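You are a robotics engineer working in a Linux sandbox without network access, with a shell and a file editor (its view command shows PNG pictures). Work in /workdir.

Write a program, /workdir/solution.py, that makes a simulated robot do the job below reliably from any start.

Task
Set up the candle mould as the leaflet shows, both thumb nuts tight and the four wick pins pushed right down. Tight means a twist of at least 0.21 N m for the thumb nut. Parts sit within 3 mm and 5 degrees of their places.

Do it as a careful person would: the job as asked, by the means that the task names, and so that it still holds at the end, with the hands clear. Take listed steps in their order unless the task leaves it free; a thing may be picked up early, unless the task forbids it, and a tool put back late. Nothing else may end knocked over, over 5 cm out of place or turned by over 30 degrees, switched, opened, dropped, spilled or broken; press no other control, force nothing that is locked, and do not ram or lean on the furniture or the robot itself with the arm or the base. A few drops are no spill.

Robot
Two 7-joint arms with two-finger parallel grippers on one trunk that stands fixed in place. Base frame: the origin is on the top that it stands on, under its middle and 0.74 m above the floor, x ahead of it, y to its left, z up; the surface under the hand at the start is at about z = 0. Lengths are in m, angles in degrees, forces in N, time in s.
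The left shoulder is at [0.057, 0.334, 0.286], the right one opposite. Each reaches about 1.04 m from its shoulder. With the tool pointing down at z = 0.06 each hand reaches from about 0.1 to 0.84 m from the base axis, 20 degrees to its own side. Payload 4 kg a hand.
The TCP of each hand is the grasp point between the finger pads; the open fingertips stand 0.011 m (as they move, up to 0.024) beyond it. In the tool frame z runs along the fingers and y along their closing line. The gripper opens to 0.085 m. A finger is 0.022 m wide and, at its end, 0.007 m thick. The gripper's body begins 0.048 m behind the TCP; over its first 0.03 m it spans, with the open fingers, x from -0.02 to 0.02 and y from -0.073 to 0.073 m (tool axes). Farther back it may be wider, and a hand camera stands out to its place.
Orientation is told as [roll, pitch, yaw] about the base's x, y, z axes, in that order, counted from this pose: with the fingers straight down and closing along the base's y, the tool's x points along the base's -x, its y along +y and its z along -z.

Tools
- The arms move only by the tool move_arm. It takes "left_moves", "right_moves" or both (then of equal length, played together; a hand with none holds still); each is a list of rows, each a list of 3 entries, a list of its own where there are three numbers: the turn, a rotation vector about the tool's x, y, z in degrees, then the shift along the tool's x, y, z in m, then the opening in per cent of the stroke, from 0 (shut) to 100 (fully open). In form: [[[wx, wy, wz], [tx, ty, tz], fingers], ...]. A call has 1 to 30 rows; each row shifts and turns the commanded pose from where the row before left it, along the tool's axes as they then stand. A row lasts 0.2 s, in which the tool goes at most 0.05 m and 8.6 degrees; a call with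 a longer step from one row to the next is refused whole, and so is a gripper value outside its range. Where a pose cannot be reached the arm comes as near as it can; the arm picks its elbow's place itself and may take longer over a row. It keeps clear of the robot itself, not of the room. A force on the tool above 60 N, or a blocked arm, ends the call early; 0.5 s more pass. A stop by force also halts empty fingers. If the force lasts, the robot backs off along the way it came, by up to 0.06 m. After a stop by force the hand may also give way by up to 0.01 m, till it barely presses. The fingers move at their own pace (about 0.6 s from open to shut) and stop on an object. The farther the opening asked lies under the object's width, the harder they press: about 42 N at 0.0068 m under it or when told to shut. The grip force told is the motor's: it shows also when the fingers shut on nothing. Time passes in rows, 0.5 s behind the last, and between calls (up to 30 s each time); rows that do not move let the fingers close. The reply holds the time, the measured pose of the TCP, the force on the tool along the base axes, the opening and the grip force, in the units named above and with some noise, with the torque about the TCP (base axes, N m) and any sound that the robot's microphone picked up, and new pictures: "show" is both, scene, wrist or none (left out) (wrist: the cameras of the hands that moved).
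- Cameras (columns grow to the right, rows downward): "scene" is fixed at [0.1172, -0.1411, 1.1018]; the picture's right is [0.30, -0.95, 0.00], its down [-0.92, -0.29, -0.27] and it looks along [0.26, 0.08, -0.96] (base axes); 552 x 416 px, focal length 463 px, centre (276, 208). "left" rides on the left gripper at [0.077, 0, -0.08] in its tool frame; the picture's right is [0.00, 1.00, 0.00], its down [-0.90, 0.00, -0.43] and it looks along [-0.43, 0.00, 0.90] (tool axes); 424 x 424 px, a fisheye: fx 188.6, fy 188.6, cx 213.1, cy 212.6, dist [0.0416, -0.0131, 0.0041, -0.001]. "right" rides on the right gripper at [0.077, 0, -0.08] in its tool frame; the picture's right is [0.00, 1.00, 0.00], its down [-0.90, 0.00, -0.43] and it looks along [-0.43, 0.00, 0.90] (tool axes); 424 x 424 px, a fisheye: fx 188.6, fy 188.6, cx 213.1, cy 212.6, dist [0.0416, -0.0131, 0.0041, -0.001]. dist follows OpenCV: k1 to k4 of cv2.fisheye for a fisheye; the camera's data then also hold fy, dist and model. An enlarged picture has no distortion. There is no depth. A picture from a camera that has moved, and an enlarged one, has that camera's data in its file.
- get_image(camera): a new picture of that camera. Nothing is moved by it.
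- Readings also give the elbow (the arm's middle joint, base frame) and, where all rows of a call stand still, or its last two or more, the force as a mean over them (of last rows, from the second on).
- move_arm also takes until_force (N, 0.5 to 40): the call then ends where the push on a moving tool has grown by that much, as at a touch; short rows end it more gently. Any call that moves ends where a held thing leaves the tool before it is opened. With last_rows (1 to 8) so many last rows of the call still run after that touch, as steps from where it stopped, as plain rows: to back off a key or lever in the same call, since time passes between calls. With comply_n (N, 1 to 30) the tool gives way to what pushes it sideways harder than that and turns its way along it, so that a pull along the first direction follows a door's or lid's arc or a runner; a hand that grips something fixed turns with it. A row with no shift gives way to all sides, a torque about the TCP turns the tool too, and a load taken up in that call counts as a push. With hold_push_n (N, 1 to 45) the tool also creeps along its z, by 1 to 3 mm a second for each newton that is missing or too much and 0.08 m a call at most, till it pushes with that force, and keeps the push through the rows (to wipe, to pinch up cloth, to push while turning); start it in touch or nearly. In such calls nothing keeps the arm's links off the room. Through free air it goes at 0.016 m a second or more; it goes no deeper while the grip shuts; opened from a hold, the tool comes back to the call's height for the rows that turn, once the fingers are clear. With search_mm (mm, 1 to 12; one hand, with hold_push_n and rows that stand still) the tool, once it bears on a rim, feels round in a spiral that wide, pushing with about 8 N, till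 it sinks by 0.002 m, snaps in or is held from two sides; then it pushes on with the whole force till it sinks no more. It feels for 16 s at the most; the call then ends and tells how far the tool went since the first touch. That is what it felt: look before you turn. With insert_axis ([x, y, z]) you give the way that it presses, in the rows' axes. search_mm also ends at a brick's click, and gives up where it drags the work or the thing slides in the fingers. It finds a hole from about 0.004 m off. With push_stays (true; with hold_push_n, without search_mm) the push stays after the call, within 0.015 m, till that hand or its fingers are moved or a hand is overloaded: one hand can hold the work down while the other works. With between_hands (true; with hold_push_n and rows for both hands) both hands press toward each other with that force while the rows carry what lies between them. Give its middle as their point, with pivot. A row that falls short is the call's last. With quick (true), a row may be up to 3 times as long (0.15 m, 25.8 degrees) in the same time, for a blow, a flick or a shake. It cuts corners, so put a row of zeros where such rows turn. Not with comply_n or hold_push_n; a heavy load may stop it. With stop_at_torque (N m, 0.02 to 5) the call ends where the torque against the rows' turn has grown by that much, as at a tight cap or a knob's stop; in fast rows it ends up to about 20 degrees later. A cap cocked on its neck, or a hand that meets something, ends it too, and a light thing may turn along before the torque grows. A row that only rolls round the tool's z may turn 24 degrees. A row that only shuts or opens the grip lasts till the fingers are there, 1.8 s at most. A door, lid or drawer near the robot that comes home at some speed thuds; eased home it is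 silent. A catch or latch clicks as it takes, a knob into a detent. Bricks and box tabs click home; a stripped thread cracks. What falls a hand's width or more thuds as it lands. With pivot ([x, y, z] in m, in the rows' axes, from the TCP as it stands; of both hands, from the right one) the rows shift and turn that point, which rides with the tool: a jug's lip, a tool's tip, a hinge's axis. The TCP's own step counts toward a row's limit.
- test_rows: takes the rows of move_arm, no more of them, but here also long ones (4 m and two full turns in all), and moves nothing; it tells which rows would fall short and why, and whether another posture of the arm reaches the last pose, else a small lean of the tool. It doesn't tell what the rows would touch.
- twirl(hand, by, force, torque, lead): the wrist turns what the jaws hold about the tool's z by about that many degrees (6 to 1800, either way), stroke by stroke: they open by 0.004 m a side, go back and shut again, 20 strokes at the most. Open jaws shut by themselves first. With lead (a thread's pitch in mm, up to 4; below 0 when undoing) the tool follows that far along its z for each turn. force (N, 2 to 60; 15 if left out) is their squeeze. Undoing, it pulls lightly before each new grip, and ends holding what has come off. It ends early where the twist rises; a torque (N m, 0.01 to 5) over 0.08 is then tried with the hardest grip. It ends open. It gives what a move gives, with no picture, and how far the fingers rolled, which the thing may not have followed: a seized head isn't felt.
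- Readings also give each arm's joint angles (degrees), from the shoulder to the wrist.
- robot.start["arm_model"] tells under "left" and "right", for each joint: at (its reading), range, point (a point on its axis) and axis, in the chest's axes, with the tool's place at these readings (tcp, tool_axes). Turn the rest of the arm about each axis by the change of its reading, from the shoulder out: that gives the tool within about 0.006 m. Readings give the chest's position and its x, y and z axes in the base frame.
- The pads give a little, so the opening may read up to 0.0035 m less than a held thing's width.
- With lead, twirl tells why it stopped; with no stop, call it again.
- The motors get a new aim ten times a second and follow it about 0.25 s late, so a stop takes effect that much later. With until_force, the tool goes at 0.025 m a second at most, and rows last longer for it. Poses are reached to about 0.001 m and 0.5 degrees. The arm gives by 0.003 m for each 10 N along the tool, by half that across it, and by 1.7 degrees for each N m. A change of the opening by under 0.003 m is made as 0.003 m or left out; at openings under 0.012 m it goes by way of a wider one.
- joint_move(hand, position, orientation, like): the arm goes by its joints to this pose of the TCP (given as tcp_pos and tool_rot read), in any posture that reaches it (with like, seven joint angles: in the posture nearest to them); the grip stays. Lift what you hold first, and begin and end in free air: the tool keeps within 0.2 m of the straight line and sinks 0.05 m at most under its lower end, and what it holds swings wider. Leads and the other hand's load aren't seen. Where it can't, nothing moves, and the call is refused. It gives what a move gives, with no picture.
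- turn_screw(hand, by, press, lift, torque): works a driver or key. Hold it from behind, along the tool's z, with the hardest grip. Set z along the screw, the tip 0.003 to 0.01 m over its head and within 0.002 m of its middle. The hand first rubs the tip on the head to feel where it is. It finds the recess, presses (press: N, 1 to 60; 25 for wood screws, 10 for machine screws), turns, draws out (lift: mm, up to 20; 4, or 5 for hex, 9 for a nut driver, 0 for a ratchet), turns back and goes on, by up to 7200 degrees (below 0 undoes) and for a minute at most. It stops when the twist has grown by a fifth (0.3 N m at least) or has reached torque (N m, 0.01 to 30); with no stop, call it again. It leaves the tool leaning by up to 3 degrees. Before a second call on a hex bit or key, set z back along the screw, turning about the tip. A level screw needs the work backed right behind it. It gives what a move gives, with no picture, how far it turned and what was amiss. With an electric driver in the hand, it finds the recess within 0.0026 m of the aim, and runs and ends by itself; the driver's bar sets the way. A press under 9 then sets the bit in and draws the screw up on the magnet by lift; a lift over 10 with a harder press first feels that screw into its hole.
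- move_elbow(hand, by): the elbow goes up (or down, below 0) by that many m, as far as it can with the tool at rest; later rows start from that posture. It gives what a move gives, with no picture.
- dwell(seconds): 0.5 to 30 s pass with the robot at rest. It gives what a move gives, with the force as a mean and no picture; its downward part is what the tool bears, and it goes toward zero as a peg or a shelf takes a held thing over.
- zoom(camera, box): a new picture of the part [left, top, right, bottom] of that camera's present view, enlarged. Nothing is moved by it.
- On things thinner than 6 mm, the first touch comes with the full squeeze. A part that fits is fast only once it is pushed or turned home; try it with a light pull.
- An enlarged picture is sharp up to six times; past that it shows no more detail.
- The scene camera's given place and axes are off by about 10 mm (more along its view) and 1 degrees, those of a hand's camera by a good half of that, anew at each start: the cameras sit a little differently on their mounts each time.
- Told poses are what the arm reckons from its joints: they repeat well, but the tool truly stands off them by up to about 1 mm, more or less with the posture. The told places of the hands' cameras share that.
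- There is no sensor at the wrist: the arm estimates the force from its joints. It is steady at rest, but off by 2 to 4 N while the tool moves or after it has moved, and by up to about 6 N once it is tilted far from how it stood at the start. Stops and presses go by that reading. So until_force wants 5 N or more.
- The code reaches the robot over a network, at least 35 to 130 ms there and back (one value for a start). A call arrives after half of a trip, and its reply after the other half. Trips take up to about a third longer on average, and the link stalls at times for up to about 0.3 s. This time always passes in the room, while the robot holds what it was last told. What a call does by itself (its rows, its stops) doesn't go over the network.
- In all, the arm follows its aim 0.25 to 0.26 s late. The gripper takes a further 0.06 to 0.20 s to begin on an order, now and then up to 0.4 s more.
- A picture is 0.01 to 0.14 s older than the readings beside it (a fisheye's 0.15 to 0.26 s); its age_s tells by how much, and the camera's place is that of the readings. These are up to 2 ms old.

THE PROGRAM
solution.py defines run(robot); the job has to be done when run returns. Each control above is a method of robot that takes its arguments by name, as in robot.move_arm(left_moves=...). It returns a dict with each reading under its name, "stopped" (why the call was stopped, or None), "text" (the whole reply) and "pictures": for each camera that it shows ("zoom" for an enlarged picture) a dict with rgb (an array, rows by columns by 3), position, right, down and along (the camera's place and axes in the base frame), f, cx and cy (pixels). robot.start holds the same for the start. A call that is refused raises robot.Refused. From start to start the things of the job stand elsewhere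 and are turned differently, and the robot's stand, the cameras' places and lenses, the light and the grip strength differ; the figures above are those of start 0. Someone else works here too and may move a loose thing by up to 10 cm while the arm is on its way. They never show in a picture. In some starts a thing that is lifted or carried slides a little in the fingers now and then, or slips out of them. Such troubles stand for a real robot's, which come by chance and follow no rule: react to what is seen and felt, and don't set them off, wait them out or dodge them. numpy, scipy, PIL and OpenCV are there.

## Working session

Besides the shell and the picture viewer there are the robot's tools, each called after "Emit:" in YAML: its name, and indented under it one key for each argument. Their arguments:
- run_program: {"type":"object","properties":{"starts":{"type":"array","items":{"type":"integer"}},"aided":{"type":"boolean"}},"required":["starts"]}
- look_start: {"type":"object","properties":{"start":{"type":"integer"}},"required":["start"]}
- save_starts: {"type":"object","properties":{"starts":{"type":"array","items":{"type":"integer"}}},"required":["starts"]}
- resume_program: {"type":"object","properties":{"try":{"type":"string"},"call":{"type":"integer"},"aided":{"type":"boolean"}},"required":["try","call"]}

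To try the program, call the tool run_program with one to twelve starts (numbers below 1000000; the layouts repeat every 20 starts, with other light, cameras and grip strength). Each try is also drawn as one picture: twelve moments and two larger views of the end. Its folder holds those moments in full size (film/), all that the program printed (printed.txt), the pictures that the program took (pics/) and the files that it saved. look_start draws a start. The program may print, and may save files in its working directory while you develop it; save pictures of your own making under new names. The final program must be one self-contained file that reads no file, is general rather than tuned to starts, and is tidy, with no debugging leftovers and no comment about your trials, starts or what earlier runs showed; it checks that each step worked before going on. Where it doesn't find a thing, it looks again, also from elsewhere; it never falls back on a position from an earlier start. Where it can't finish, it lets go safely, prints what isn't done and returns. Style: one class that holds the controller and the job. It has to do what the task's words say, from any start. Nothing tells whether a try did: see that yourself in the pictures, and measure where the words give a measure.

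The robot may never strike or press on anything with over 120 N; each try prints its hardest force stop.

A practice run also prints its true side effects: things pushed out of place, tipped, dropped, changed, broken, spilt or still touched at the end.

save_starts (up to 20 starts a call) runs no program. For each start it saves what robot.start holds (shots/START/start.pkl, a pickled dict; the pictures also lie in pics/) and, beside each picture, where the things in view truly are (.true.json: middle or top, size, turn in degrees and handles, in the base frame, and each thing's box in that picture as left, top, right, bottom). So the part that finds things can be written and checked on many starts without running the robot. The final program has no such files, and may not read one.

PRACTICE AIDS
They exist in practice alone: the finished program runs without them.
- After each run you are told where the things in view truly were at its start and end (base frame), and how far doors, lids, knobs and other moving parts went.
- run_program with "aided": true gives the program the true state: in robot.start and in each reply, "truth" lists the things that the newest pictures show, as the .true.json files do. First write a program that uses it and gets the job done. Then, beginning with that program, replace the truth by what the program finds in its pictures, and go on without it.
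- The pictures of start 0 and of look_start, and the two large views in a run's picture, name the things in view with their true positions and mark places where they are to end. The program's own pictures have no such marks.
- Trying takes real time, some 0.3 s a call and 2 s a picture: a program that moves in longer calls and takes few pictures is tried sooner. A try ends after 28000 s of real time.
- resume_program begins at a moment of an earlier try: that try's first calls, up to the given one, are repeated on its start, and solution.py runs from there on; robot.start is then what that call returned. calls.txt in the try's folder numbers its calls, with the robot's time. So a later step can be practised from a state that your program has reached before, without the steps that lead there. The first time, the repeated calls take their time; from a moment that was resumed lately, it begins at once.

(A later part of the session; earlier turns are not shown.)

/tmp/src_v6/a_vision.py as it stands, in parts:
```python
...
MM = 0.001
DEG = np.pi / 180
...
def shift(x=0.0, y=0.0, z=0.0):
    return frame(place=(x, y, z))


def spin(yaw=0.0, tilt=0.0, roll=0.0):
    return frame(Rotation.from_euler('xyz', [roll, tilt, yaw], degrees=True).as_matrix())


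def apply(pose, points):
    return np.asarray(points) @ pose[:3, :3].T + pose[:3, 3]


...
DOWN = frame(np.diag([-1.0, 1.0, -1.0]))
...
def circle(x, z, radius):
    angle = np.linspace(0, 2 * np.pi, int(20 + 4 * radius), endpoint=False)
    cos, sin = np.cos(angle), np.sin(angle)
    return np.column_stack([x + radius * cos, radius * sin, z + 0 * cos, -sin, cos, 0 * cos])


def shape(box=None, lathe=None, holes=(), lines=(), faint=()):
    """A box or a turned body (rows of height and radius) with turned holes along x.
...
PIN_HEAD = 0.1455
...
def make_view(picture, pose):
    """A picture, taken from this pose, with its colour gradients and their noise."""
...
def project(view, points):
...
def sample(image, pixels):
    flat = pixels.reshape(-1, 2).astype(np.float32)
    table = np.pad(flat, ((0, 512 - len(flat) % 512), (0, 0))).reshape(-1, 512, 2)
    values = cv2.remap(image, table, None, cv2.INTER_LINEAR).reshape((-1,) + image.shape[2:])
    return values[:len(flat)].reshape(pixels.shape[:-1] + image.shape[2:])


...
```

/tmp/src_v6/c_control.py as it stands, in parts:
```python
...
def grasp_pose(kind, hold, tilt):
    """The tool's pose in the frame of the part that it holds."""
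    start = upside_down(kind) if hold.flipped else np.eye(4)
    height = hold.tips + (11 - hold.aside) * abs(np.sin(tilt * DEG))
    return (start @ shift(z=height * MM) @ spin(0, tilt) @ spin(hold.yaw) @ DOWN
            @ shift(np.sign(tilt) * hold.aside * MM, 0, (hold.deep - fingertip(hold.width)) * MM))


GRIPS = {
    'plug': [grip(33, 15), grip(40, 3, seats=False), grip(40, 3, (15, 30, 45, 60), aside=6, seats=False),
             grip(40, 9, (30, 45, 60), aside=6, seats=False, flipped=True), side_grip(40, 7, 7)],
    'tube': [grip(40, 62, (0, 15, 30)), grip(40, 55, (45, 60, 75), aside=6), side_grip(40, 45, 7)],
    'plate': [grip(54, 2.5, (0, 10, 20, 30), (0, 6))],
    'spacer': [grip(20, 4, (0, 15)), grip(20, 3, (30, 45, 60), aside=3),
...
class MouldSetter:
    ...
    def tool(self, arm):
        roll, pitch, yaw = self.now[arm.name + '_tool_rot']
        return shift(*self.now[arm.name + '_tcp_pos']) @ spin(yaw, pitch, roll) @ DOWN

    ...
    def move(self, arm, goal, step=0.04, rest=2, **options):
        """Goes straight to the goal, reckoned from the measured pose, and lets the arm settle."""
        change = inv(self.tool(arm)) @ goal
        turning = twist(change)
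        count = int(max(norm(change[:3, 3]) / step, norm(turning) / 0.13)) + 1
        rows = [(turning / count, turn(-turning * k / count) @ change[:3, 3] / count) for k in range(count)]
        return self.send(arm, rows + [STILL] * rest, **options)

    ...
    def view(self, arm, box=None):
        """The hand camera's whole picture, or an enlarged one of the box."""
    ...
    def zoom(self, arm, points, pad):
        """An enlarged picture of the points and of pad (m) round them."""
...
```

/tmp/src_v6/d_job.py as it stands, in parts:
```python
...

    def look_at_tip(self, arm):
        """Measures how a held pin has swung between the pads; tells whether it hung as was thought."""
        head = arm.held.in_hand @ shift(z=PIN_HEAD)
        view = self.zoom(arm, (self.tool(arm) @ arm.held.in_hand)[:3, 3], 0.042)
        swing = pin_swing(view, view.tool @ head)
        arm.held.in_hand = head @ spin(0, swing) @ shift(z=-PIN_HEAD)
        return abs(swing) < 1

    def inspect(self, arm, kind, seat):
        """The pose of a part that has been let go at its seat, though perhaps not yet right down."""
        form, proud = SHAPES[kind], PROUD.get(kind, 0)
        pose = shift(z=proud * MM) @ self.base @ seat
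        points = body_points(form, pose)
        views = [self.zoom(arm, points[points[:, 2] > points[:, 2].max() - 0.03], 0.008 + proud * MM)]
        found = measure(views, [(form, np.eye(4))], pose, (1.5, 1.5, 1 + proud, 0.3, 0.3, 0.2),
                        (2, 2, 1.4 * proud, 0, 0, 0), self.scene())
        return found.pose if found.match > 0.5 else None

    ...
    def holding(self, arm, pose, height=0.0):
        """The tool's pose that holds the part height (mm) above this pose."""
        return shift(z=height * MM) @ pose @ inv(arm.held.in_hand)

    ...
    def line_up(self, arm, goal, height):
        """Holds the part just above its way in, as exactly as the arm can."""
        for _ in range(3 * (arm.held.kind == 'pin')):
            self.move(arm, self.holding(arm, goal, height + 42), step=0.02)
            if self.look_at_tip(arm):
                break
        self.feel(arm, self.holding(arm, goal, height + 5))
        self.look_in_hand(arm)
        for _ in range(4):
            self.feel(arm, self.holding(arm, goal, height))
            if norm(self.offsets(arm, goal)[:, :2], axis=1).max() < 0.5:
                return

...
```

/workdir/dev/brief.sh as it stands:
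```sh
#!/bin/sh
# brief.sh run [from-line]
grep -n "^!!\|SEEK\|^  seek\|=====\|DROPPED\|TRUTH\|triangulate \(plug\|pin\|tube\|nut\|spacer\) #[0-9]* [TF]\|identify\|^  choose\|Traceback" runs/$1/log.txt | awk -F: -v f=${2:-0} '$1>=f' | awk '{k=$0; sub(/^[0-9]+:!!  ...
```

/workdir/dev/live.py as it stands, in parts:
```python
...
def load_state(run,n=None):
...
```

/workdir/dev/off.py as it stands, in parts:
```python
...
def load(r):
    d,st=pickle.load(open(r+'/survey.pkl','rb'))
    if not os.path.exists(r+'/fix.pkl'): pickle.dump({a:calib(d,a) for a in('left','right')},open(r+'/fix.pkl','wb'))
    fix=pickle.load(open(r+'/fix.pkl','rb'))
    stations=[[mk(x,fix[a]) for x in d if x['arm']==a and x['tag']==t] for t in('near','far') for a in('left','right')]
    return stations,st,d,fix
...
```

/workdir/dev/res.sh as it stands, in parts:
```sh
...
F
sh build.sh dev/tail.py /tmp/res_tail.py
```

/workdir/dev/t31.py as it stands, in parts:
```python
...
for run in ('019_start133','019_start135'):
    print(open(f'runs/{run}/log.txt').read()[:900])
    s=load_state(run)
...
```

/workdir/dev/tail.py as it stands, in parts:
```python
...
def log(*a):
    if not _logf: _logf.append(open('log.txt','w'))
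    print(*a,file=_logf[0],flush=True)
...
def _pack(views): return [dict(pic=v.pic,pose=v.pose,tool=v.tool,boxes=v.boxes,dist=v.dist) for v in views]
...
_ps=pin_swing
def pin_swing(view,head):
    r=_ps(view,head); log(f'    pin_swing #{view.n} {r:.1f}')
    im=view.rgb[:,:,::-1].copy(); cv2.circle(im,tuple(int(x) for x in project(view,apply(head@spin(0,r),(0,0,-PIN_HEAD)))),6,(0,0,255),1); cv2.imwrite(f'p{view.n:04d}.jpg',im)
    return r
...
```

View /workdir/v/a.png

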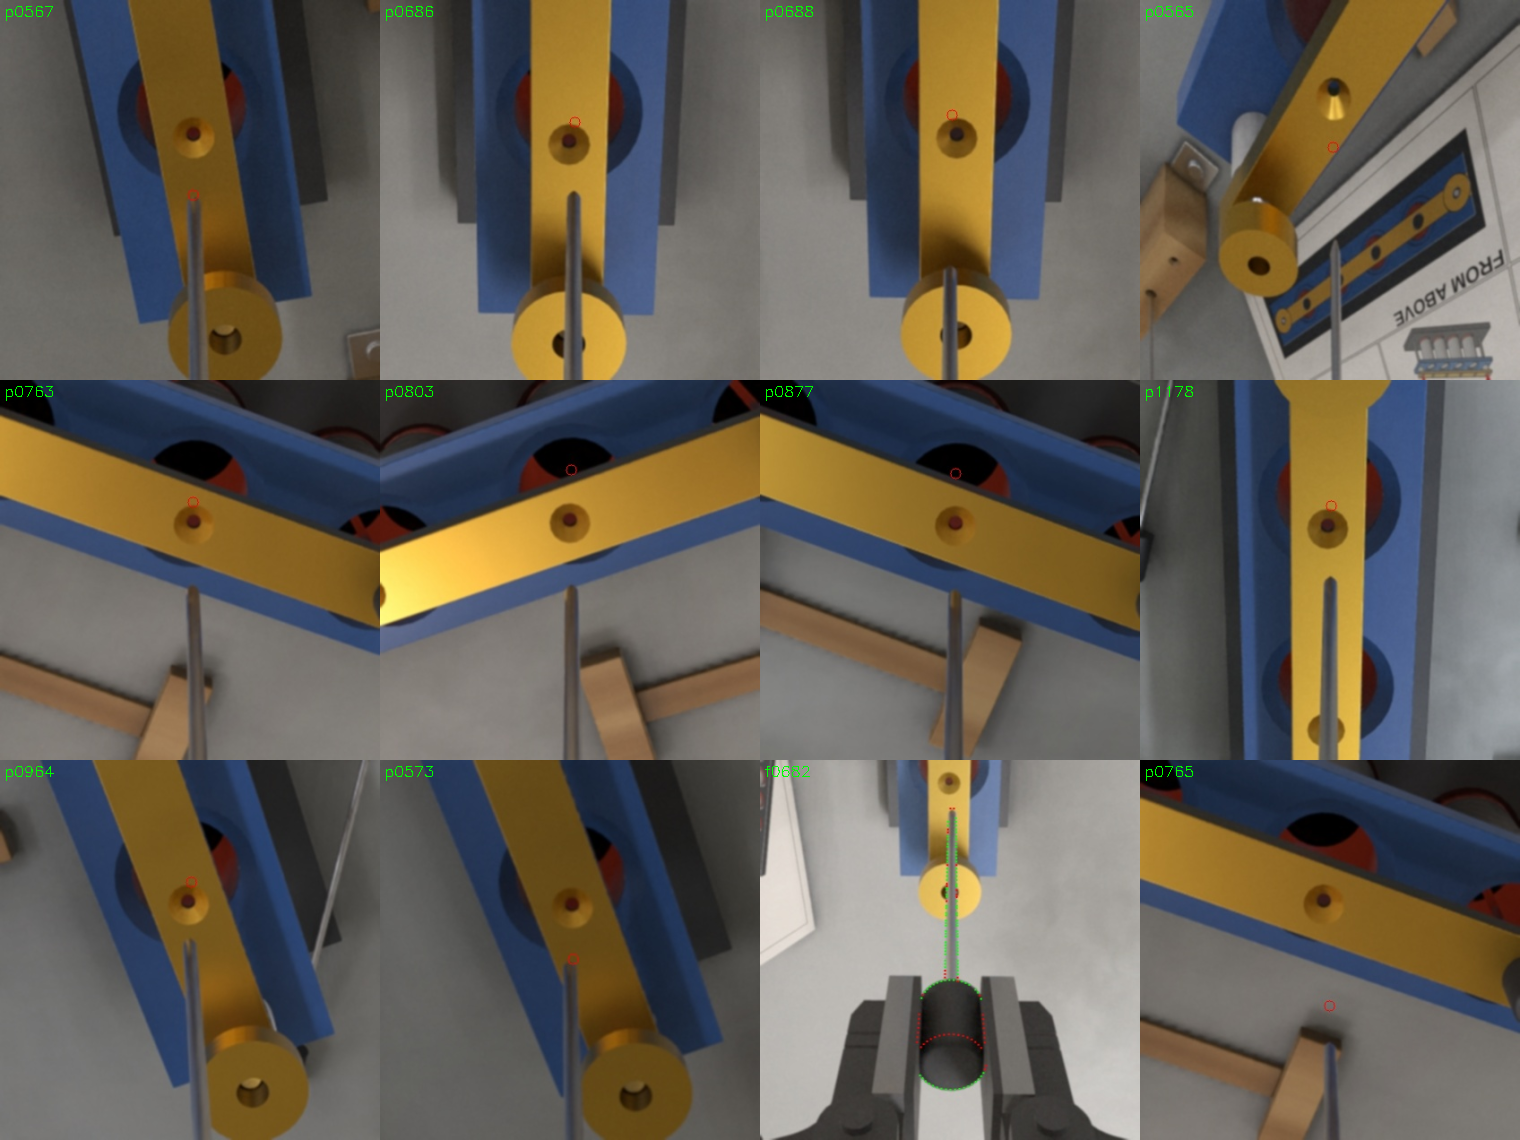

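```bash
cd /workdir && ls runs/020_start133/pics | sed -n '1,6p;1000,1004p'; cat runs/020_start133/pics/$(ls runs/020_start133/pics | grep json | sed -n 300p) | head -c 900; echo; ls runs/020_start133/pics | wc -l; sed -n 686p runs/020_start133/calls.txt | cut -c1-200; ls runs/020_start133/pics | grep -i "^0*68[3-9]"; python -c "import matplotlib; print(matplotlib.__version__)"; df -h /workdir | tail -1
```

```text
000_left.json
000_left.png
000_right.json
000_right.png
000_scene.json
000_scene.png
521_zoom.png
524_zoom.json
524_zoom.png
530_zoom.json
530_zoom.png
{"position": [0.1941, 0.1405, 0.5005], "right": [-0.7256, 0.6881, 0.0011], "down": [0.622, 0.6552, 0.4289], "along": [0.2944, 0.3119, -0.9034], "f": 518.7, "cx": 215.4, "cy": 236.9, "age_s": 0.213}
1294
686 1104.3 s zoom
688_zoom.json
688_zoom.png
689_zoom.json
689_zoom.png
/dev/vda        252G   16G   66G  20% /Traceback (most recent call last):
  File "<string>", line 1, in <module>
    import matplotlib; print(matplotlib.__version__)
    ^^^^^^^^^^^^^^^^^
ModuleNotFoundError: No module named 'matplotlib'
```

```bash
cd /workdir && cat > dev/t34.py <<'E'
exec(open('/workdir/dev/live.py').read())
import json
out=[]
for f in sorted(glob.glob('runs/020_start*/p[0-9]*.jpg')):
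    d=os.path.dirname(f); n=int(f[-8:-4]); im=cv2.imread(f); best=None
    small=cv2.resize(im,(53,53),interpolation=cv2.INTER_AREA).astype(float)
    c=[(abs(int(os.path.basename(g).split('_')[0])-n),g) for g in glob.glob(d+'/pics/*_zoom.png')]
    for _,g in sorted(c)[:24]:
        p=cv2.imread(g)
        if p.shape!=im.shape: continue
        e=abs(cv2.resize(p,(53,53),interpolation=cv2.INTER_AREA)-small).mean()
        if best is None or e<best[0]: best=(e,g,p)
    if best[0]<1.5:
        j=json.load(open(best[1][:-3]+'json')); j['rgb']=best[2][:,:,::-1].copy(); out.append((f,j))
    else: print('no',f,best[:2])
pickle.dump(out,open('/tmp/tips.pkl','wb')); print(len(out))
E
python dev/t34.py | tail
```

```text
no runs/020_start149/p1209.jpg (np.float64(12.561765752936989), 'runs/020_start149/pics/1242_zoom.png')
no runs/020_start149/p1211.jpg (np.float64(30.02942921561647), 'runs/020_start149/pics/1242_zoom.png')
no runs/020_start149/p1213.jpg (np.float64(34.257861635220124), 'runs/020_start149/pics/1242_zoom.png')
no runs/020_start149/p1796.jpg (np.float64(40.66951465527471), 'runs/020_start149/pics/1779_zoom.png')
no runs/020_start149/p1798.jpg (np.float64(41.39231043075828), 'runs/020_start149/pics/1779_zoom.png')
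no runs/020_start149/p1800.jpg (np.float64(42.09873027174558), 'runs/020_start149/pics/1779_zoom.png')
no runs/020_start149/p1828.jpg (np.float64(19.342707962501482), 'runs/020_start149/pics/1867_zoom.png')
no runs/020_start149/p1830.jpg (np.float64(26.589652308057435), 'runs/020_start149/pics/1869_zoom.png')
no runs/020_start149/p1832.jpg (np.float64(37.12448083540999), 'runs/020_start149/pics/1862_zoom.png')
0
```

```bash
cd /workdir && ls runs/020_start135/pics | grep png | tr '\n' ' ' | tail -c 900; echo; ls runs/020_start135/p0*; grep -n zoom runs/020_start135/calls.txt | tail -12 | tr '\n' ' '; grep -c "zoom\|get_image" runs/020_start135/calls.txt; ls runs/020_start135/pics | grep -c png
```

```text
ng 514_zoom.png 515_zoom.png 516_zoom.png 524_zoom.png 525_zoom.png 526_zoom.png 527_zoom.png 530_zoom.png 536_zoom.png 538_zoom.png 542_zoom.png 546_zoom.png 549_zoom.png 557_zoom.png 558_zoom.png 559_zoom.png 561_zoom.png 564_zoom.png 566_zoom.png 570_zoom.png 575_zoom.png 578_zoom.png 585_zoom.png 586_zoom.png 587_zoom.png 589_zoom.png 595_zoom.png 597_zoom.png 602_zoom.png 606_zoom.png 609_zoom.png 616_zoom.png 617_zoom.png 618_zoom.png 620_zoom.png 622_zoom.png 628_zoom.png 631_zoom.png 635_zoom.png 646_zoom.png 649_zoom.png 656_zoom.png 657_zoom.png 658_zoom.png 660_zoom.png 662_zoom.png 666_zoom.png 669_zoom.png 673_zoom.png 684_zoom.png 687_zoom.png 694_zoom.png 695_zoom.png 696_zoom.png 698_zoom.png 700_zoom.png 705_zoom.png 708_zoom.png 712_zoom.png 723_zoom.png 726_zoom.png 733_zoom.png 734_zoom.png 735_zoom.png 737_zoom.png 739_zoom.png 745_zoom.png 747_zoom.png 751_zoom.png 
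runs/020_start135/p0573.jpg
runs/020_start135/p0612.jpg
runs/020_start135/p0649.jpg
runs/020_start135/p0687.jpg
659:659 1057.5 s zoom 663:663 1061.0 s zoom 673:673 1078.0 s zoom 676:676 1081.2 s zoom 683:683 1092.2 s zoom 684:684 1092.4 s zoom 685:685 1092.5 s zoom 687:687 1095.1 s zoom 689:689 1097.7 s zoom 695:695 1104.5 s zoom 697:697 1111.7 s zoom 701:701 1114.6 s zoom 242
245
```

```bash
cd /workdir && cat >> dev/live.py <<'E'
import json
def pic_of(d,n):
    calls=[int(l.split()[0]) for l in open(d+'/calls.txt') if l.split() and l.split()[-1] in('zoom','get_image')]
    fs=sorted((int(os.path.basename(g).split('_')[0]),g) for g in glob.glob(d+'/pics/*.png')); fs=[g for k,g in fs if k>0]
    g=fs[calls.index(n)]; j=json.load(open(g[:-3]+'json')); j['rgb']=cv2.imread(g)[:,:,::-1].copy(); return j
E
cat > dev/t34.py <<'E'
exec(open('/workdir/dev/live.py').read())
out=[]
for f in sorted(glob.glob('runs/020_start*/p[0-9]*.jpg')):
    d=os.path.dirname(f); n=int(f[-8:-4]); im=cv2.imread(f); best=None
    for k in range(0,12):
        try: j=pic_of(d,n+k)
        except ValueError: continue
        if j['rgb'].shape!=im.shape: continue
        e=abs(cv2.blur(j['rgb'][:,:,::-1],(5,5)).astype(float)-cv2.blur(im,(5,5))).mean()
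        if e<2: out.append((f,j)); break
    else: print('no',f)
pickle.dump(out,open('/tmp/tips.pkl','wb')); print(len(out))
E
python dev/t34.py | tail -4
```

```text
108
```

```bash
cd /workdir && cat > dev/t35.py <<'E'
exec(open('/workdir/dev/live.py').read())
import re
data=[]; cache={}
for f,j in pickle.load(open('/tmp/tips.pkl','rb')):
    run=f.split('/')[1]; n=int(f[-8:-4])
    if run not in cache: cache[run]=(load_state(run),open(f'runs/{run}/log.txt').read())
    s,L=cache[run]; pre=L[:L.index(f'pin_swing #{n} ')]; old=float(L[len(pre):].split()[2])
    m=re.findall(r'#\d+ t\d+ \S+ ([lr]) [^\[]*\[([^\]]*)\] \[([^\]]*)\]',pre[-1500:])[-1]; a=s.arms[m[0]=='r']
    pos=np.array(m[1].split(),float)*MM; r,p,y=map(float,m[2].split()); tool=shift(*pos)@spin(y,p,r)@DOWN
    w,tilt=map(int,re.findall(r'choose.* w(\d+) tilt (-?\d+)',pre)[-1]); hold=GRIPS['pin'][abs(tilt)>30]
    head=tool@inv(grasp_pose('pin',hold,tilt))@shift(z=PIN_HEAD)
    v=make_view(j,tool@a.mount); c=np.array(v.rgb.shape[1::-1])/2
    A=np.arange(-45,45,.2); k=np.argmin([abs(project(v,apply(head@spin(0,x),(0,0,-PIN_HEAD)))-c)[1] for x in A])
    data.append((f[14:17]+'/'+str(n),j,tool@a.mount,head@spin(0,A[k]),A[k],old,tilt))
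pickle.dump(data,open('/tmp/tips2.pkl','wb'))
E
python dev/t35.py; cat > dev/t36.py <<'E'
exec(open('/workdir/dev/live.py').read())
def pin_swing(view, head):
    angles = np.linspace(-14, 14, 141)
    tips = np.array([apply(head @ spin(0, angle), (0, 0, -PIN_HEAD)) for angle in angles])
    outward = np.argsort(norm(project(view, tips) - project(view, head[:3, 3]), axis=1))
    across = np.outer(np.arange(-7, 7.1, 0.25), head[:3, 1] * MM)
    strip = cv2.blur(sample(np.float32(view.rgb), project(view, tips[outward, None] + across)), (1, 3))
    D['strip']=strip
    # contrast of the shaft's flanks and middle with both sides
    ridge = np.max([np.minimum(norm(strip[:, 10+k:-10+k] - strip[:, :-20], axis=2), norm(strip[:, 10+k:-10+k] - strip[:, 20:], axis=2)) for k in (-4,-2,0,2,4)],axis=0)
    col=np.sqrt(ridge[:40]).sum(0).argmax(); D['col']=col+10; r=ridge[:,col]; D['r']=r
    end = np.cumsum(np.clip(r / TH - 1, -1, 0.25)).argmax(); D['end']=end
    return angles[outward[end]] if end > 5 else 0.0
D={}; TH=float(sys.argv[1]); ims=[]
for name,j,cam,head,a0,old,tilt in pickle.load(open('/tmp/tips2.pkl','rb')):
    v=make_view(j,cam); r=pin_swing(v,head)
    im=np.uint8(D['strip'][:,:,::-1]).copy(); im=cv2.resize(im,None,fx=1,fy=2)
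    g=np.zeros((len(im),26,3),np.uint8)
    for k,x in enumerate(D['r']): cv2.line(g,(0,2*k),(int(min(25,x)),2*k),(200,200,200))
    g[:,int(TH)]=(0,0,255); im=np.hstack([im,g]); cv2.line(im,(0,2*D['end']),(10,2*D['end']),(0,255,0)); cv2.line(im,(46,2*D['end']),(82,2*D['end']),(0,255,0))
    cv2.putText(im,name,(0,278),0,.35,(0,255,0)); cv2.putText(im,f'{a0+r:.1f}',(0,264),0,.35,(0,255,255)); ims.append(im)
ims+=[ims[0]*0]*(-len(ims)%22)
cv2.imwrite('v/a.png',np.vstack([np.hstack(ims[k:k+22]) for k in range(0,len(ims),22)]))
E
python dev/t36.py 7
```

```text
(no output)
```

View /workdir/v/a.png

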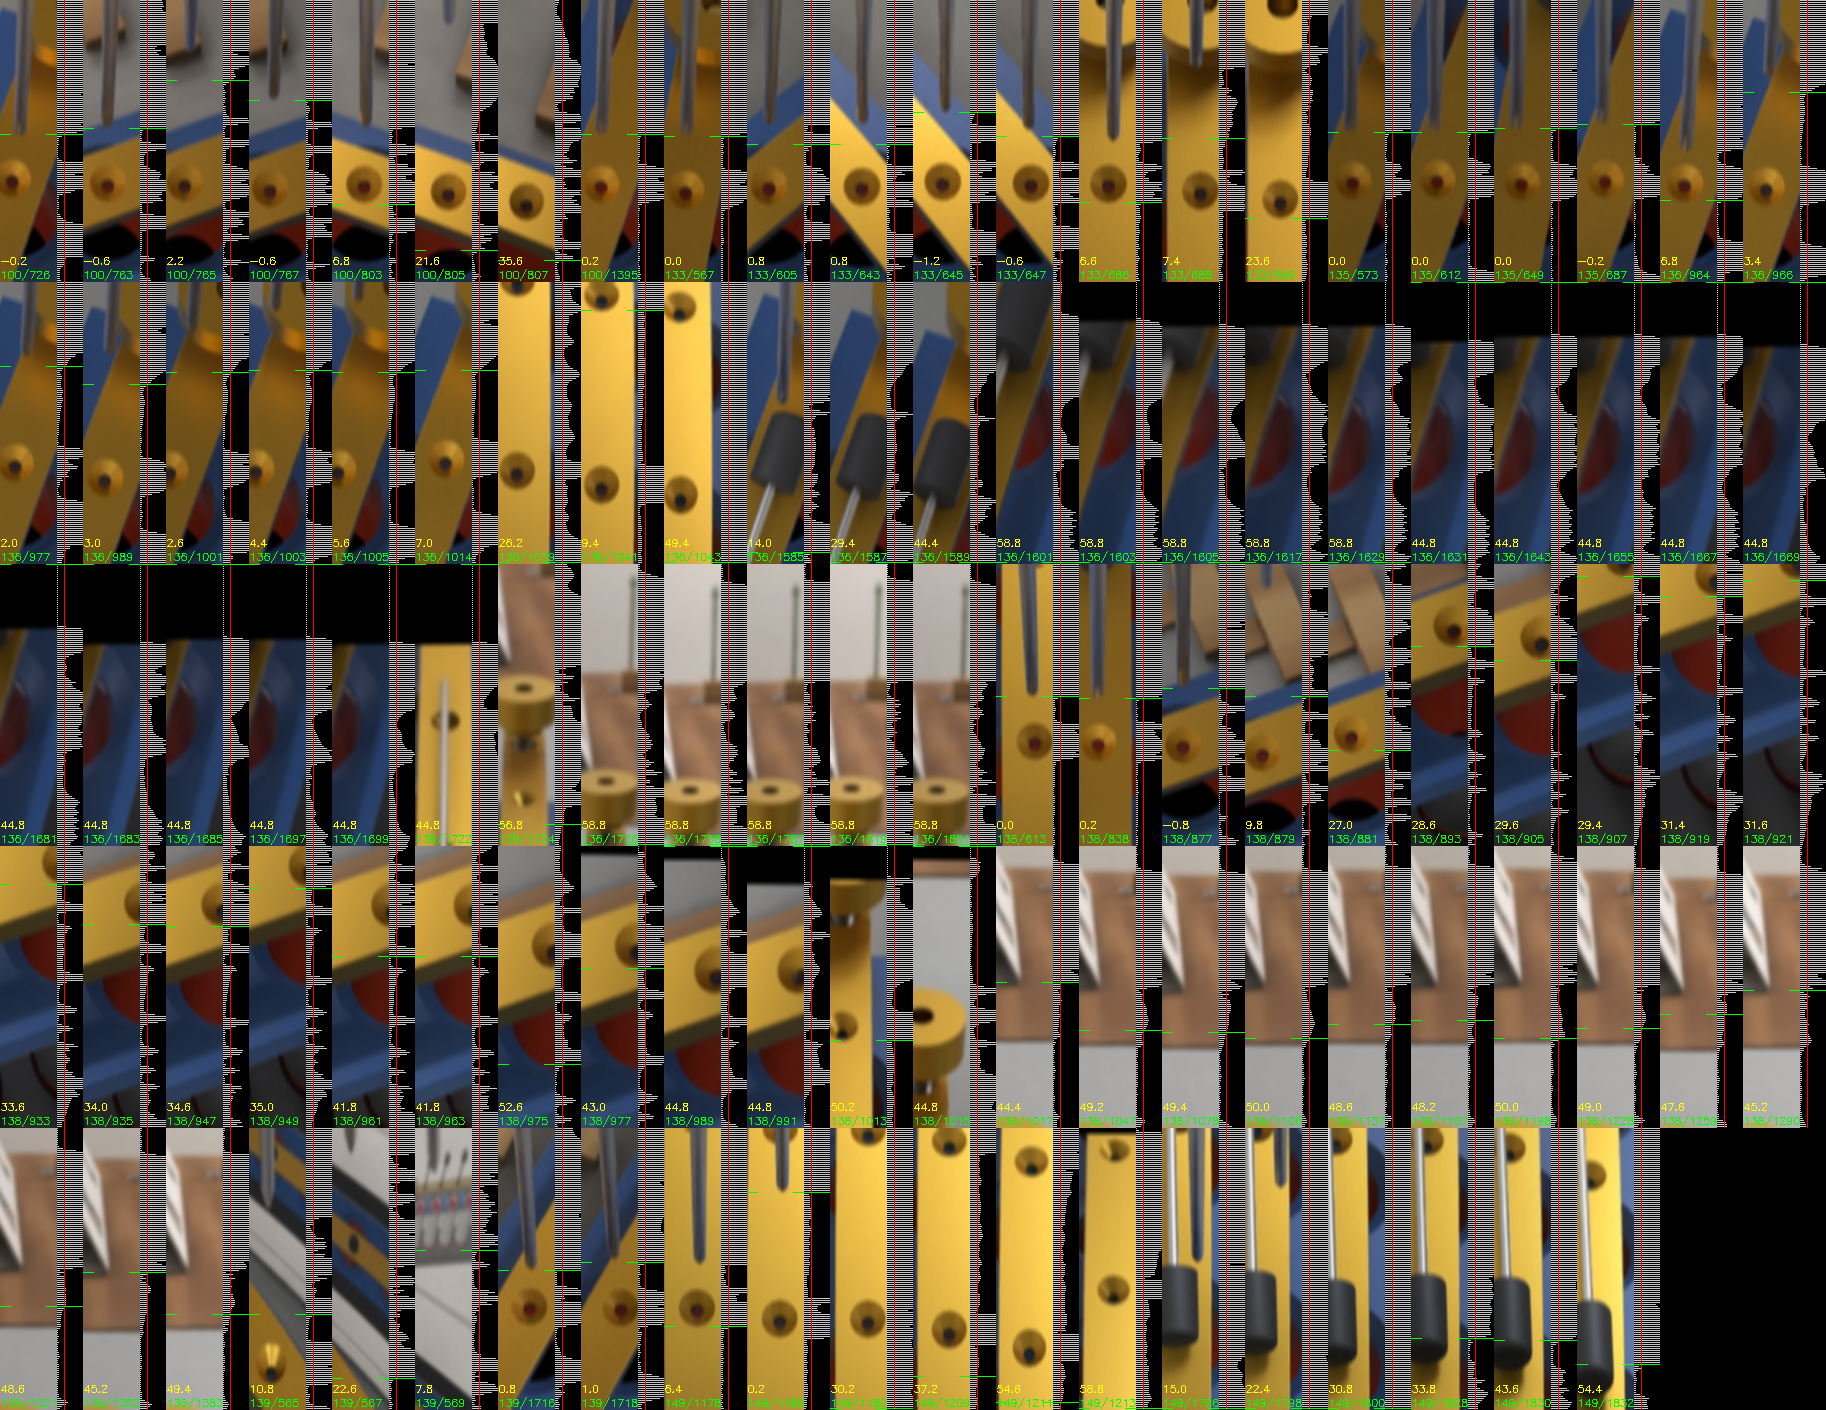

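```bash
cd /workdir && python - <<'E'
s=open('dev/t36.py').read()
a=s.index("    ridge = np.max("); b=s.index("    col=")
s=s[:a]+"""    ridge = np.sqrt(np.max([((strip[:, 10+k:-10+k] - strip[:, :-20])*(strip[:, 10+k:-10+k] - strip[:, 20:])).sum(2) for k in (-4,-2,0,2,4)],axis=0).clip(0))
"""+s[b:]
s=s.replace("int(min(25,x))","int(min(25,x/2))").replace("g[:,int(TH)]","g[:,int(TH/2)]").replace("ridge[:40]","ridge[:20]")
s=s.replace("    v=make_view(j,cam); r","    if abs(a0)>13: continue\n    v=make_view(j,cam); r").replace("fx=1,fy=2","fx=1,fy=2").replace("%22","%12").replace("k+22","k+12").replace(",22)]))",",12)]).repeat(1,0))")
s+="\nim=cv2.imread('v/a.png'); cv2.imwrite('v/a.png',cv2.resize(im,None,fx=1.4,fy=1.2))"
open('dev/t36.py','w').write(s)
E
python dev/t36.py 12
```

```text
(no output)
```

View /workdir/v/a.png

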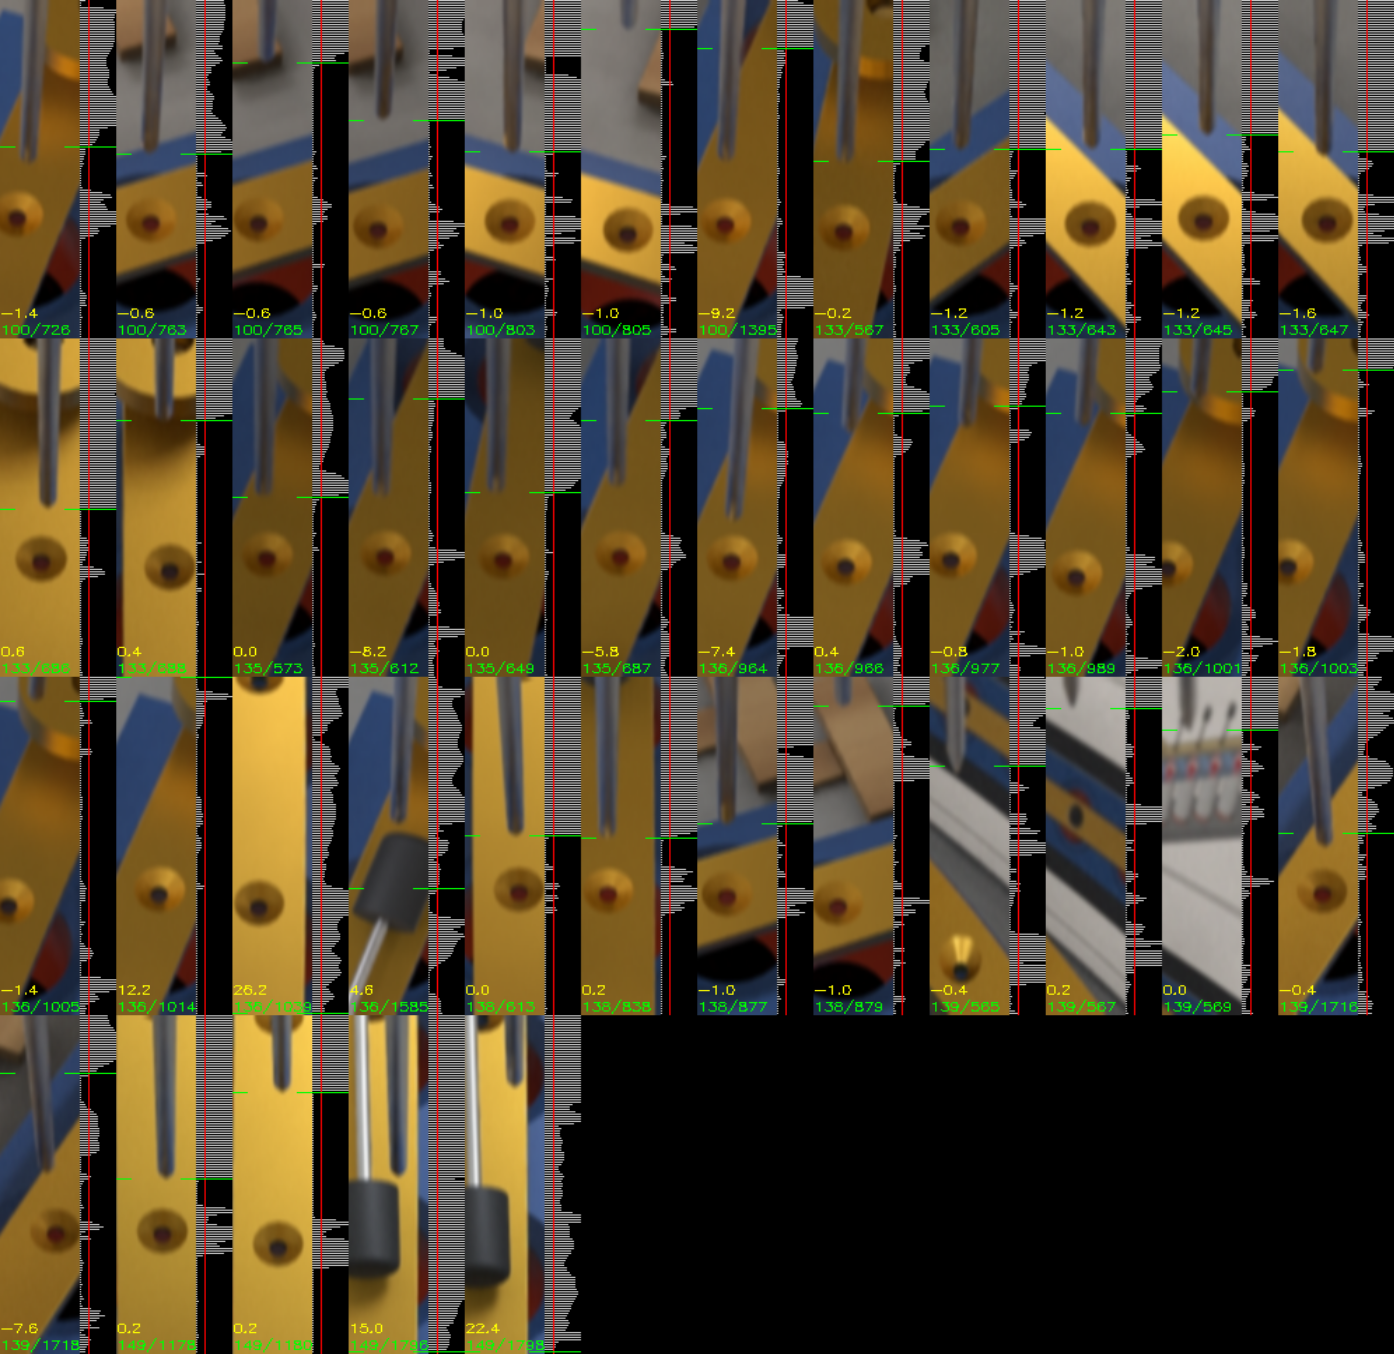

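```bash
cd /workdir && python - <<'E'
p='src/a_vision.py'; s=open(p).read()
s=s[:s.index("def pin_swing")]+'''def pin_swing(view, head):
    """By how many degrees a held pin has swung and rolled about its head, told from where its shaft is seen to end."""
    swings, rolls = np.linspace(-14, 14, 141), np.linspace(-2.5, 2.5, 41)
    tips = np.array([apply(head @ spin(0, swing), (0, 0, -PIN_HEAD)) for swing in swings])
    outward = np.argsort(norm(project(view, tips) - project(view, head[:3, 3]), axis=1))
    lines = (tips[outward, None] + np.outer(rolls * DEG * PIN_HEAD, head[:3, 1]))[:, :, None]
    shades = sample(np.float32(view.rgb), project(view, lines + np.outer((-2.5, -0.9, 0.9, 2.5), head[:3, 1] * MM)))
    flanks = norm(shades[:, :, ::2] - shades[:, :, 1::2], axis=3).min(2)
    score = np.cumsum(np.clip(np.log(cv2.dilate(flanks, np.ones((1, 3))) / 10 + 1e-3), -1, 0.5), axis=0)
    end, roll = np.unravel_index(score.argmax(), score.shape)
    return swings[outward[end]], rolls[cv2.blur(flanks, (3, 3))[:end + 1].sum(0).argmax()]
'''
open(p,'w').write(s)
E
cat > dev/t36.py <<'E'
exec(open('/workdir/dev/live.py').read())
ims=[]
for name,j,cam,head,a0,old,tilt in pickle.load(open('/tmp/tips2.pkl','rb')):
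    if abs(a0)>13: continue
    v=make_view(j,cam); sw,ro=pin_swing(v,head)
    im=v.rgb[:,:,::-1].copy(); p=project(v,apply(head@spin(0,sw,ro),(0,0,-PIN_HEAD))); cv2.circle(im,tuple(np.rint(p).astype(int).tolist()),6,(0,0,255),1)
    im=cv2.resize(im,(424,424))[30:400,160:265].copy()
    cv2.putText(im,name,(0,14),0,.45,(0,255,0)); cv2.putText(im,f'{a0+sw:.1f} {ro:.1f}',(0,30),0,.45,(0,255,255)); ims.append(im)
ims+=[ims[0]*0]*(-len(ims)%14)
cv2.imwrite('v/a.png',np.vstack([np.hstack(ims[k:k+14]) for k in range(0,len(ims),14)]))
E
python dev/t36.py
```

```text
(no output)
```

View /workdir/v/a.png

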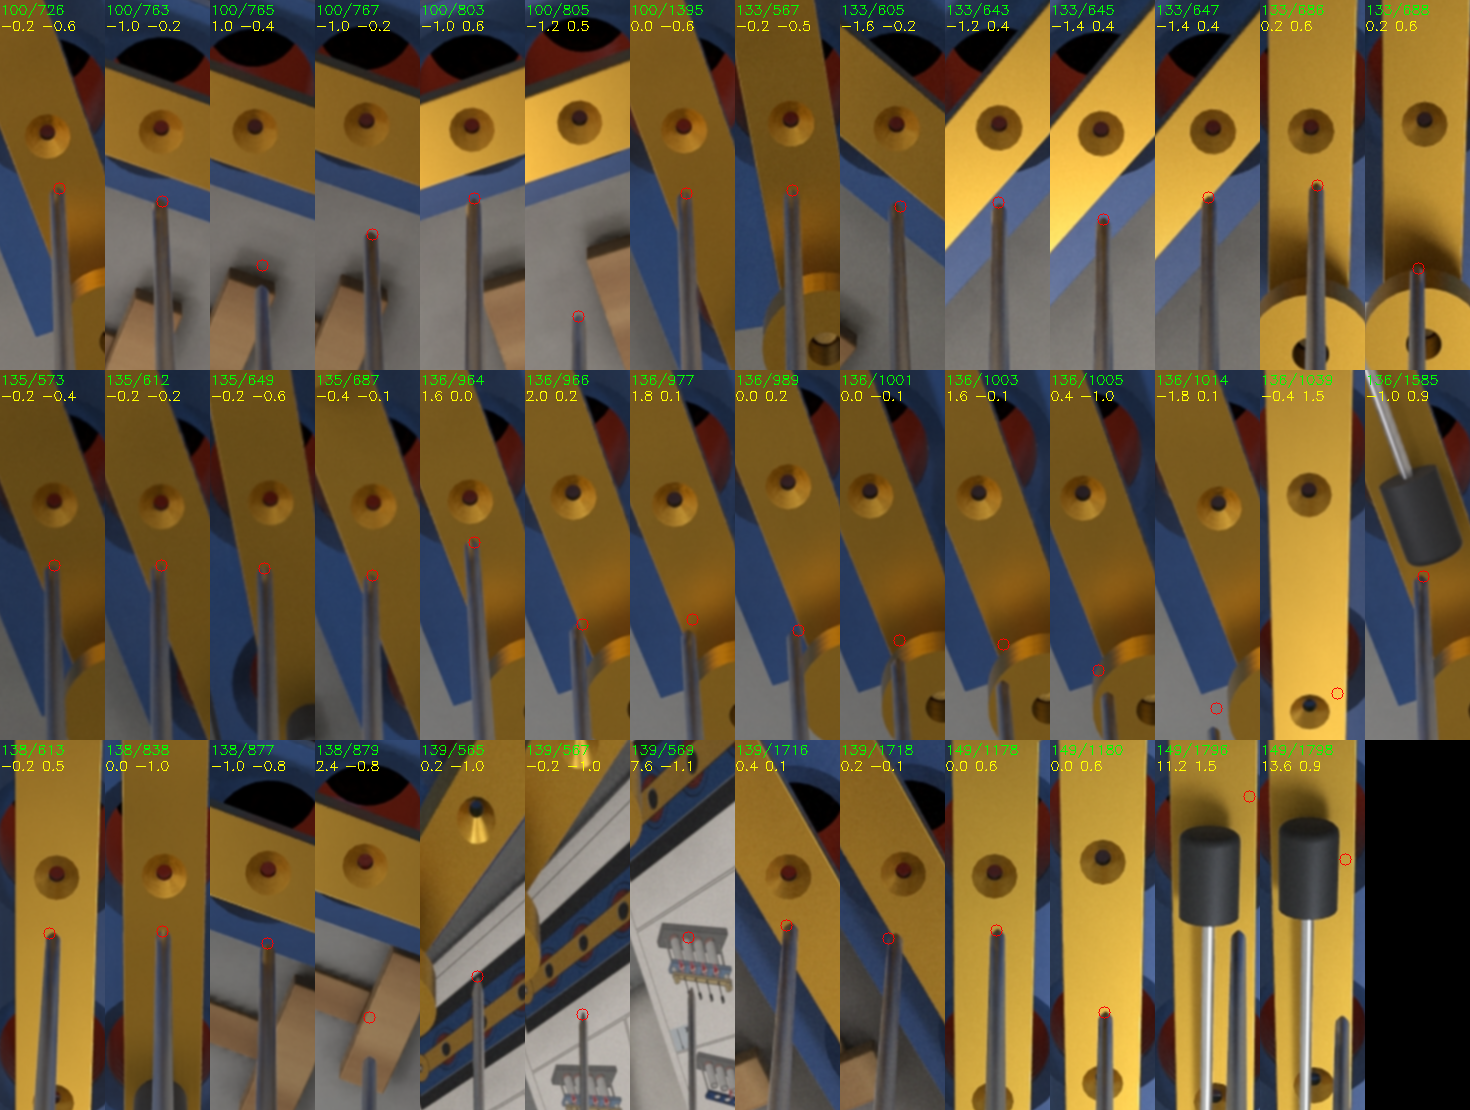

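```bash
cd /workdir && python - <<'E'
def sub(s,a,b):
    assert s.count(a)==1,(s.count(a),a); return s.replace(a,b)
p='src/a_vision.py'; s=open(p).read()
s=s[:s.index("def pin_swing")]+'''def pin_swing(views, head):
    """By how many degrees a held pin has swung about its head (given in the tool frame),
    told from how far the two flanks of its shaft reach in most of the views."""
    swings = np.linspace(-14, 14, 141)
    tips = np.array([apply(head @ spin(0, swing), (0, 0, -PIN_HEAD)) for swing in swings])
    outward = np.argsort(norm(np.subtract(*(project(views[0], apply(views[0].tool, points))
                                            for points in (tips, head[:3, 3]))), axis=1))
    across = np.add.outer(np.arange(-3, 3.1, 0.3), (-2.5, -0.9, 0.9, 2.5)) * MM
    probes = tips[outward, None, None] + across[..., None] * head[:3, 1]
    shades = np.array([sample(np.float32(view.rgb), project(view, apply(view.tool, probes))) for view in views])
    flanks = np.median(norm(shades[..., ::2, :] - shades[..., 1::2, :], axis=-1).min(-1), axis=0)
    score = np.cumsum(np.log(cv2.dilate(flanks, np.ones((1, 3))) / 10 + 1e-3).clip(-1, 0.5), axis=0)
    return swings[outward[score.max(1).argmax()]]
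'''
open(p,'w').write(s)
p='src/d_job.py'; s=open(p).read()
a=s.index("    def look_at_tip"); b=s.index("    def inspect")
s=s[:a]+'''    def look_at_tip(self, arm, pose):
        """Measures how a held pin has swung between the pads, from near this pose and against three backgrounds."""
        head, views = arm.held.in_hand @ shift(z=PIN_HEAD), []
        for side in (-0.01, 0.01, 0):
            self.move(arm, pose @ shift(y=side), step=0.02)
            views.append(self.zoom(arm, apply(self.tool(arm), arm.held.in_hand[:3, 3]), 0.042))
        arm.held.in_hand = head @ spin(0, pin_swing(views, head)) @ shift(z=-PIN_HEAD)

'''+s[b:]
s=sub(s,'''        for _ in range(3 * (arm.held.kind == 'pin')):
            self.move(arm, self.holding(arm, goal, height + 42), step=0.02)
            if self.look_at_tip(arm):
                break
''','''        if arm.held.kind == 'pin':
            self.look_at_tip(arm, self.holding(arm, goal, height + 42))
''')
open(p,'w').write(s)
p='dev/tail.py'; s=open(p).read()
s=sub(s,"""def pin_swing(view,head):
    r=_ps(view,head); log(f'    pin_swing #{view.n} {r:.1f}')
""","""def pin_swing(views,head):
    r=_ps(views,head); view=views[-1]; log(f'    pin_swing #{view.n} {r:.1f} singles',*[round(float(_ps([v],head)),1) for v in views]); pickle.dump((_pack(views),head),open(f'p{view.n:04d}.pkl','wb')); head=view.tool@head
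""")
open(p,'w').write(s)
p='dev/t36.py'; s=open(p).read()
s=sub(s,"sw,ro=pin_swing(v,head)","v.tool=np.eye(4); sw,ro=pin_swing([v],head),0")
s=s[:s.index("    im=v.rgb")]+"    print(name,round(a0+sw,1),end='; ')\n"
open(p,'w').write(s)
E
python dev/t36.py; echo; grep -n "take_stock\|identify pin #00\|identify pin #[0-9][0-9] " runs/020_start139/log.txt | cut -c1-420 | head; dev/brief.sh 020_start139 500 150 | grep -v "identify pin.*None\|triangulate pin.*False" | head -40
```

```text
100/726 -0.2; 100/763 -1.0; 100/765 1.0; 100/767 -1.0; 100/803 -1.0; 100/805 -1.2; 100/1395 0.0; 133/567 -0.2; 133/605 -1.6; 133/643 -1.2; 133/645 -1.4; 133/647 -1.4; 133/686 0.2; 133/688 0.2; 135/573 -0.2; 135/612 -0.2; 135/649 -0.2; 135/687 -0.4; 136/964 1.6; 136/966 2.0; 136/977 1.8; 136/989 0.0; 136/1001 0.0; 136/1003 1.6; 136/1005 0.6; 136/1014 -1.8; 136/1039 -0.4; 136/1585 -1.0; 138/613 -0.2; 138/838 0.0; 138/877 -1.0; 138/879 -1.2; 139/565 0.2; 139/567 -0.2; 139/569 7.4; 139/1716 0.4; 139/1718 0.2; 149/1178 0.0; 149/1180 0.0; 149/1796 11.0; 149/1798 0.4; 
21:  take_stock 25s 4 charts base [346.9 -78.    0. ][ -0.   -0.  140.9] pla[ 300.4 -428. ]1.89 bar[442.4 -53.5]1.87 tub[ 10.  100.5]1.87 tub[106.1 -10.9]1.76 tub[178.4  79.6]1.72 tub[210.4 144.1]1.72 plu[161.2 -72.4]1.75 plu[ 196.5 -237. ]1.73 plu[ 124.6 -137.8]1.72 plu[342.6 248. ]1.70 nut[ 543.1 -361.4]1.87 nut[ 411.8 -322.4]1.82 spa[ 263.1 -120.2]1.77 spa[ 498.2 -261. ]1.46
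26:  take_stock 11s 5 charts base [346.9 -78.    0. ][ -0.   -0.  140.9] pla[ 300.4 -428. ]1.89 bar[442.4 -53.5]1.87 tub[ 10.  100.5]1.87 tub[106.1 -10.9]1.76 tub[178.4  79.6]1.72 tub[210.4 144.1]1.72 plu[161.2 -72.4]1.75 plu[ 196.5 -237. ]1.73 plu[ 124.6 -137.8]1.72 plu[342.6 248. ]1.70 nut[ 543.1 -361.4]1.87 nut[ 411.8 -322.4]1.82 spa[ 263.1 -120.2]1.77 spa[ 498.2 -261. ]1.46 pin[ 590.4 -247.6]1.79 pin[ 576. -246.]
523: install 4s nut 137.5 done at call 542, t 906, real 2456 cpu 164
524: choose 61s left cost 26.0 pick 12.0 put 0.0 w14 tilt -60 pin at [ 576. -246. 6.] lean 0
560:!! lower: the pin has slipped out
570:!! install: the pin is not on its seat
571: SEEK pin [ 416.8 -136.3 18.6]
596: triangulate pin #620 True [ 523.5 -102.9 9.2] lean 88
597: seek 9s pin [ 416.8 -136.3 18.6] missing 0
598: choose 2s right cost 1.3 pick 1.0 put 0.0 w14 tilt 0 pin at [ 590.5 -247.6 6. ] lean 0
602:!! fetch: the pin is not where it was
605: SEEK pin [ 590.4 -247.6 151.5]
608: identify pin #636 at [ 590.4 -247.6 151.5] floor 0 cpu 0 [ 618.7 -274.2 151.5] lean 1 askew False m0.94 n71
754:!! go_over: no hand can get over a place
933:!! travel: the right arm refuses the way
1148: seek 195s pin [ 590.4 -247.6 151.5] missing 1
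1149: choose 49s left cost 29.0 pick 12.0 put 0.0 w14 tilt 75 pin at [ 606. -272. 6.] lean 0
1169:!! locate_base: the mould is not where it was
1172: SEEK base [347. -79.4 -0.4]
1183: seek 16s base [347. -79.4 -0.4] missing False
1184: SEEK pin [163.2 440.3 12. ]
1212:!! go_over: no hand can get over a place
1217:!! travel: there is no free way for the left arm
1222:!! go_over: no hand can get over a place
1600: seek 144s pin [163.2 440.3 12. ] missing 2
1601: choose 1s right cost 0.5 pick 0.0 put 0.0 w14 tilt 0 pin at [ 617.2 -275.4 6. ] lean 0
1605:!! fetch: the pin is not where it was
1608: SEEK pin [ 617.1 -275.4 151.5]
1611: identify pin #1698 at [ 617.1 -275.4 151.5] floor 0 cpu 0 [ 645.7 -302.1 151.5] lean 1 askew False m0.83 n66
1612: seek 1s pin [ 617.1 -275.4 151.5] missing 2
1613: choose 1s right cost 0.5 pick 0.0 put 0.0 w14 tilt 0 pin at [ 642.8 -303.2 6. ] lean 1
1656: install 3s pin -90 done at call 1739, t 3360, real 7075 cpu 655
1657:!! choose: no pin can be reached
```

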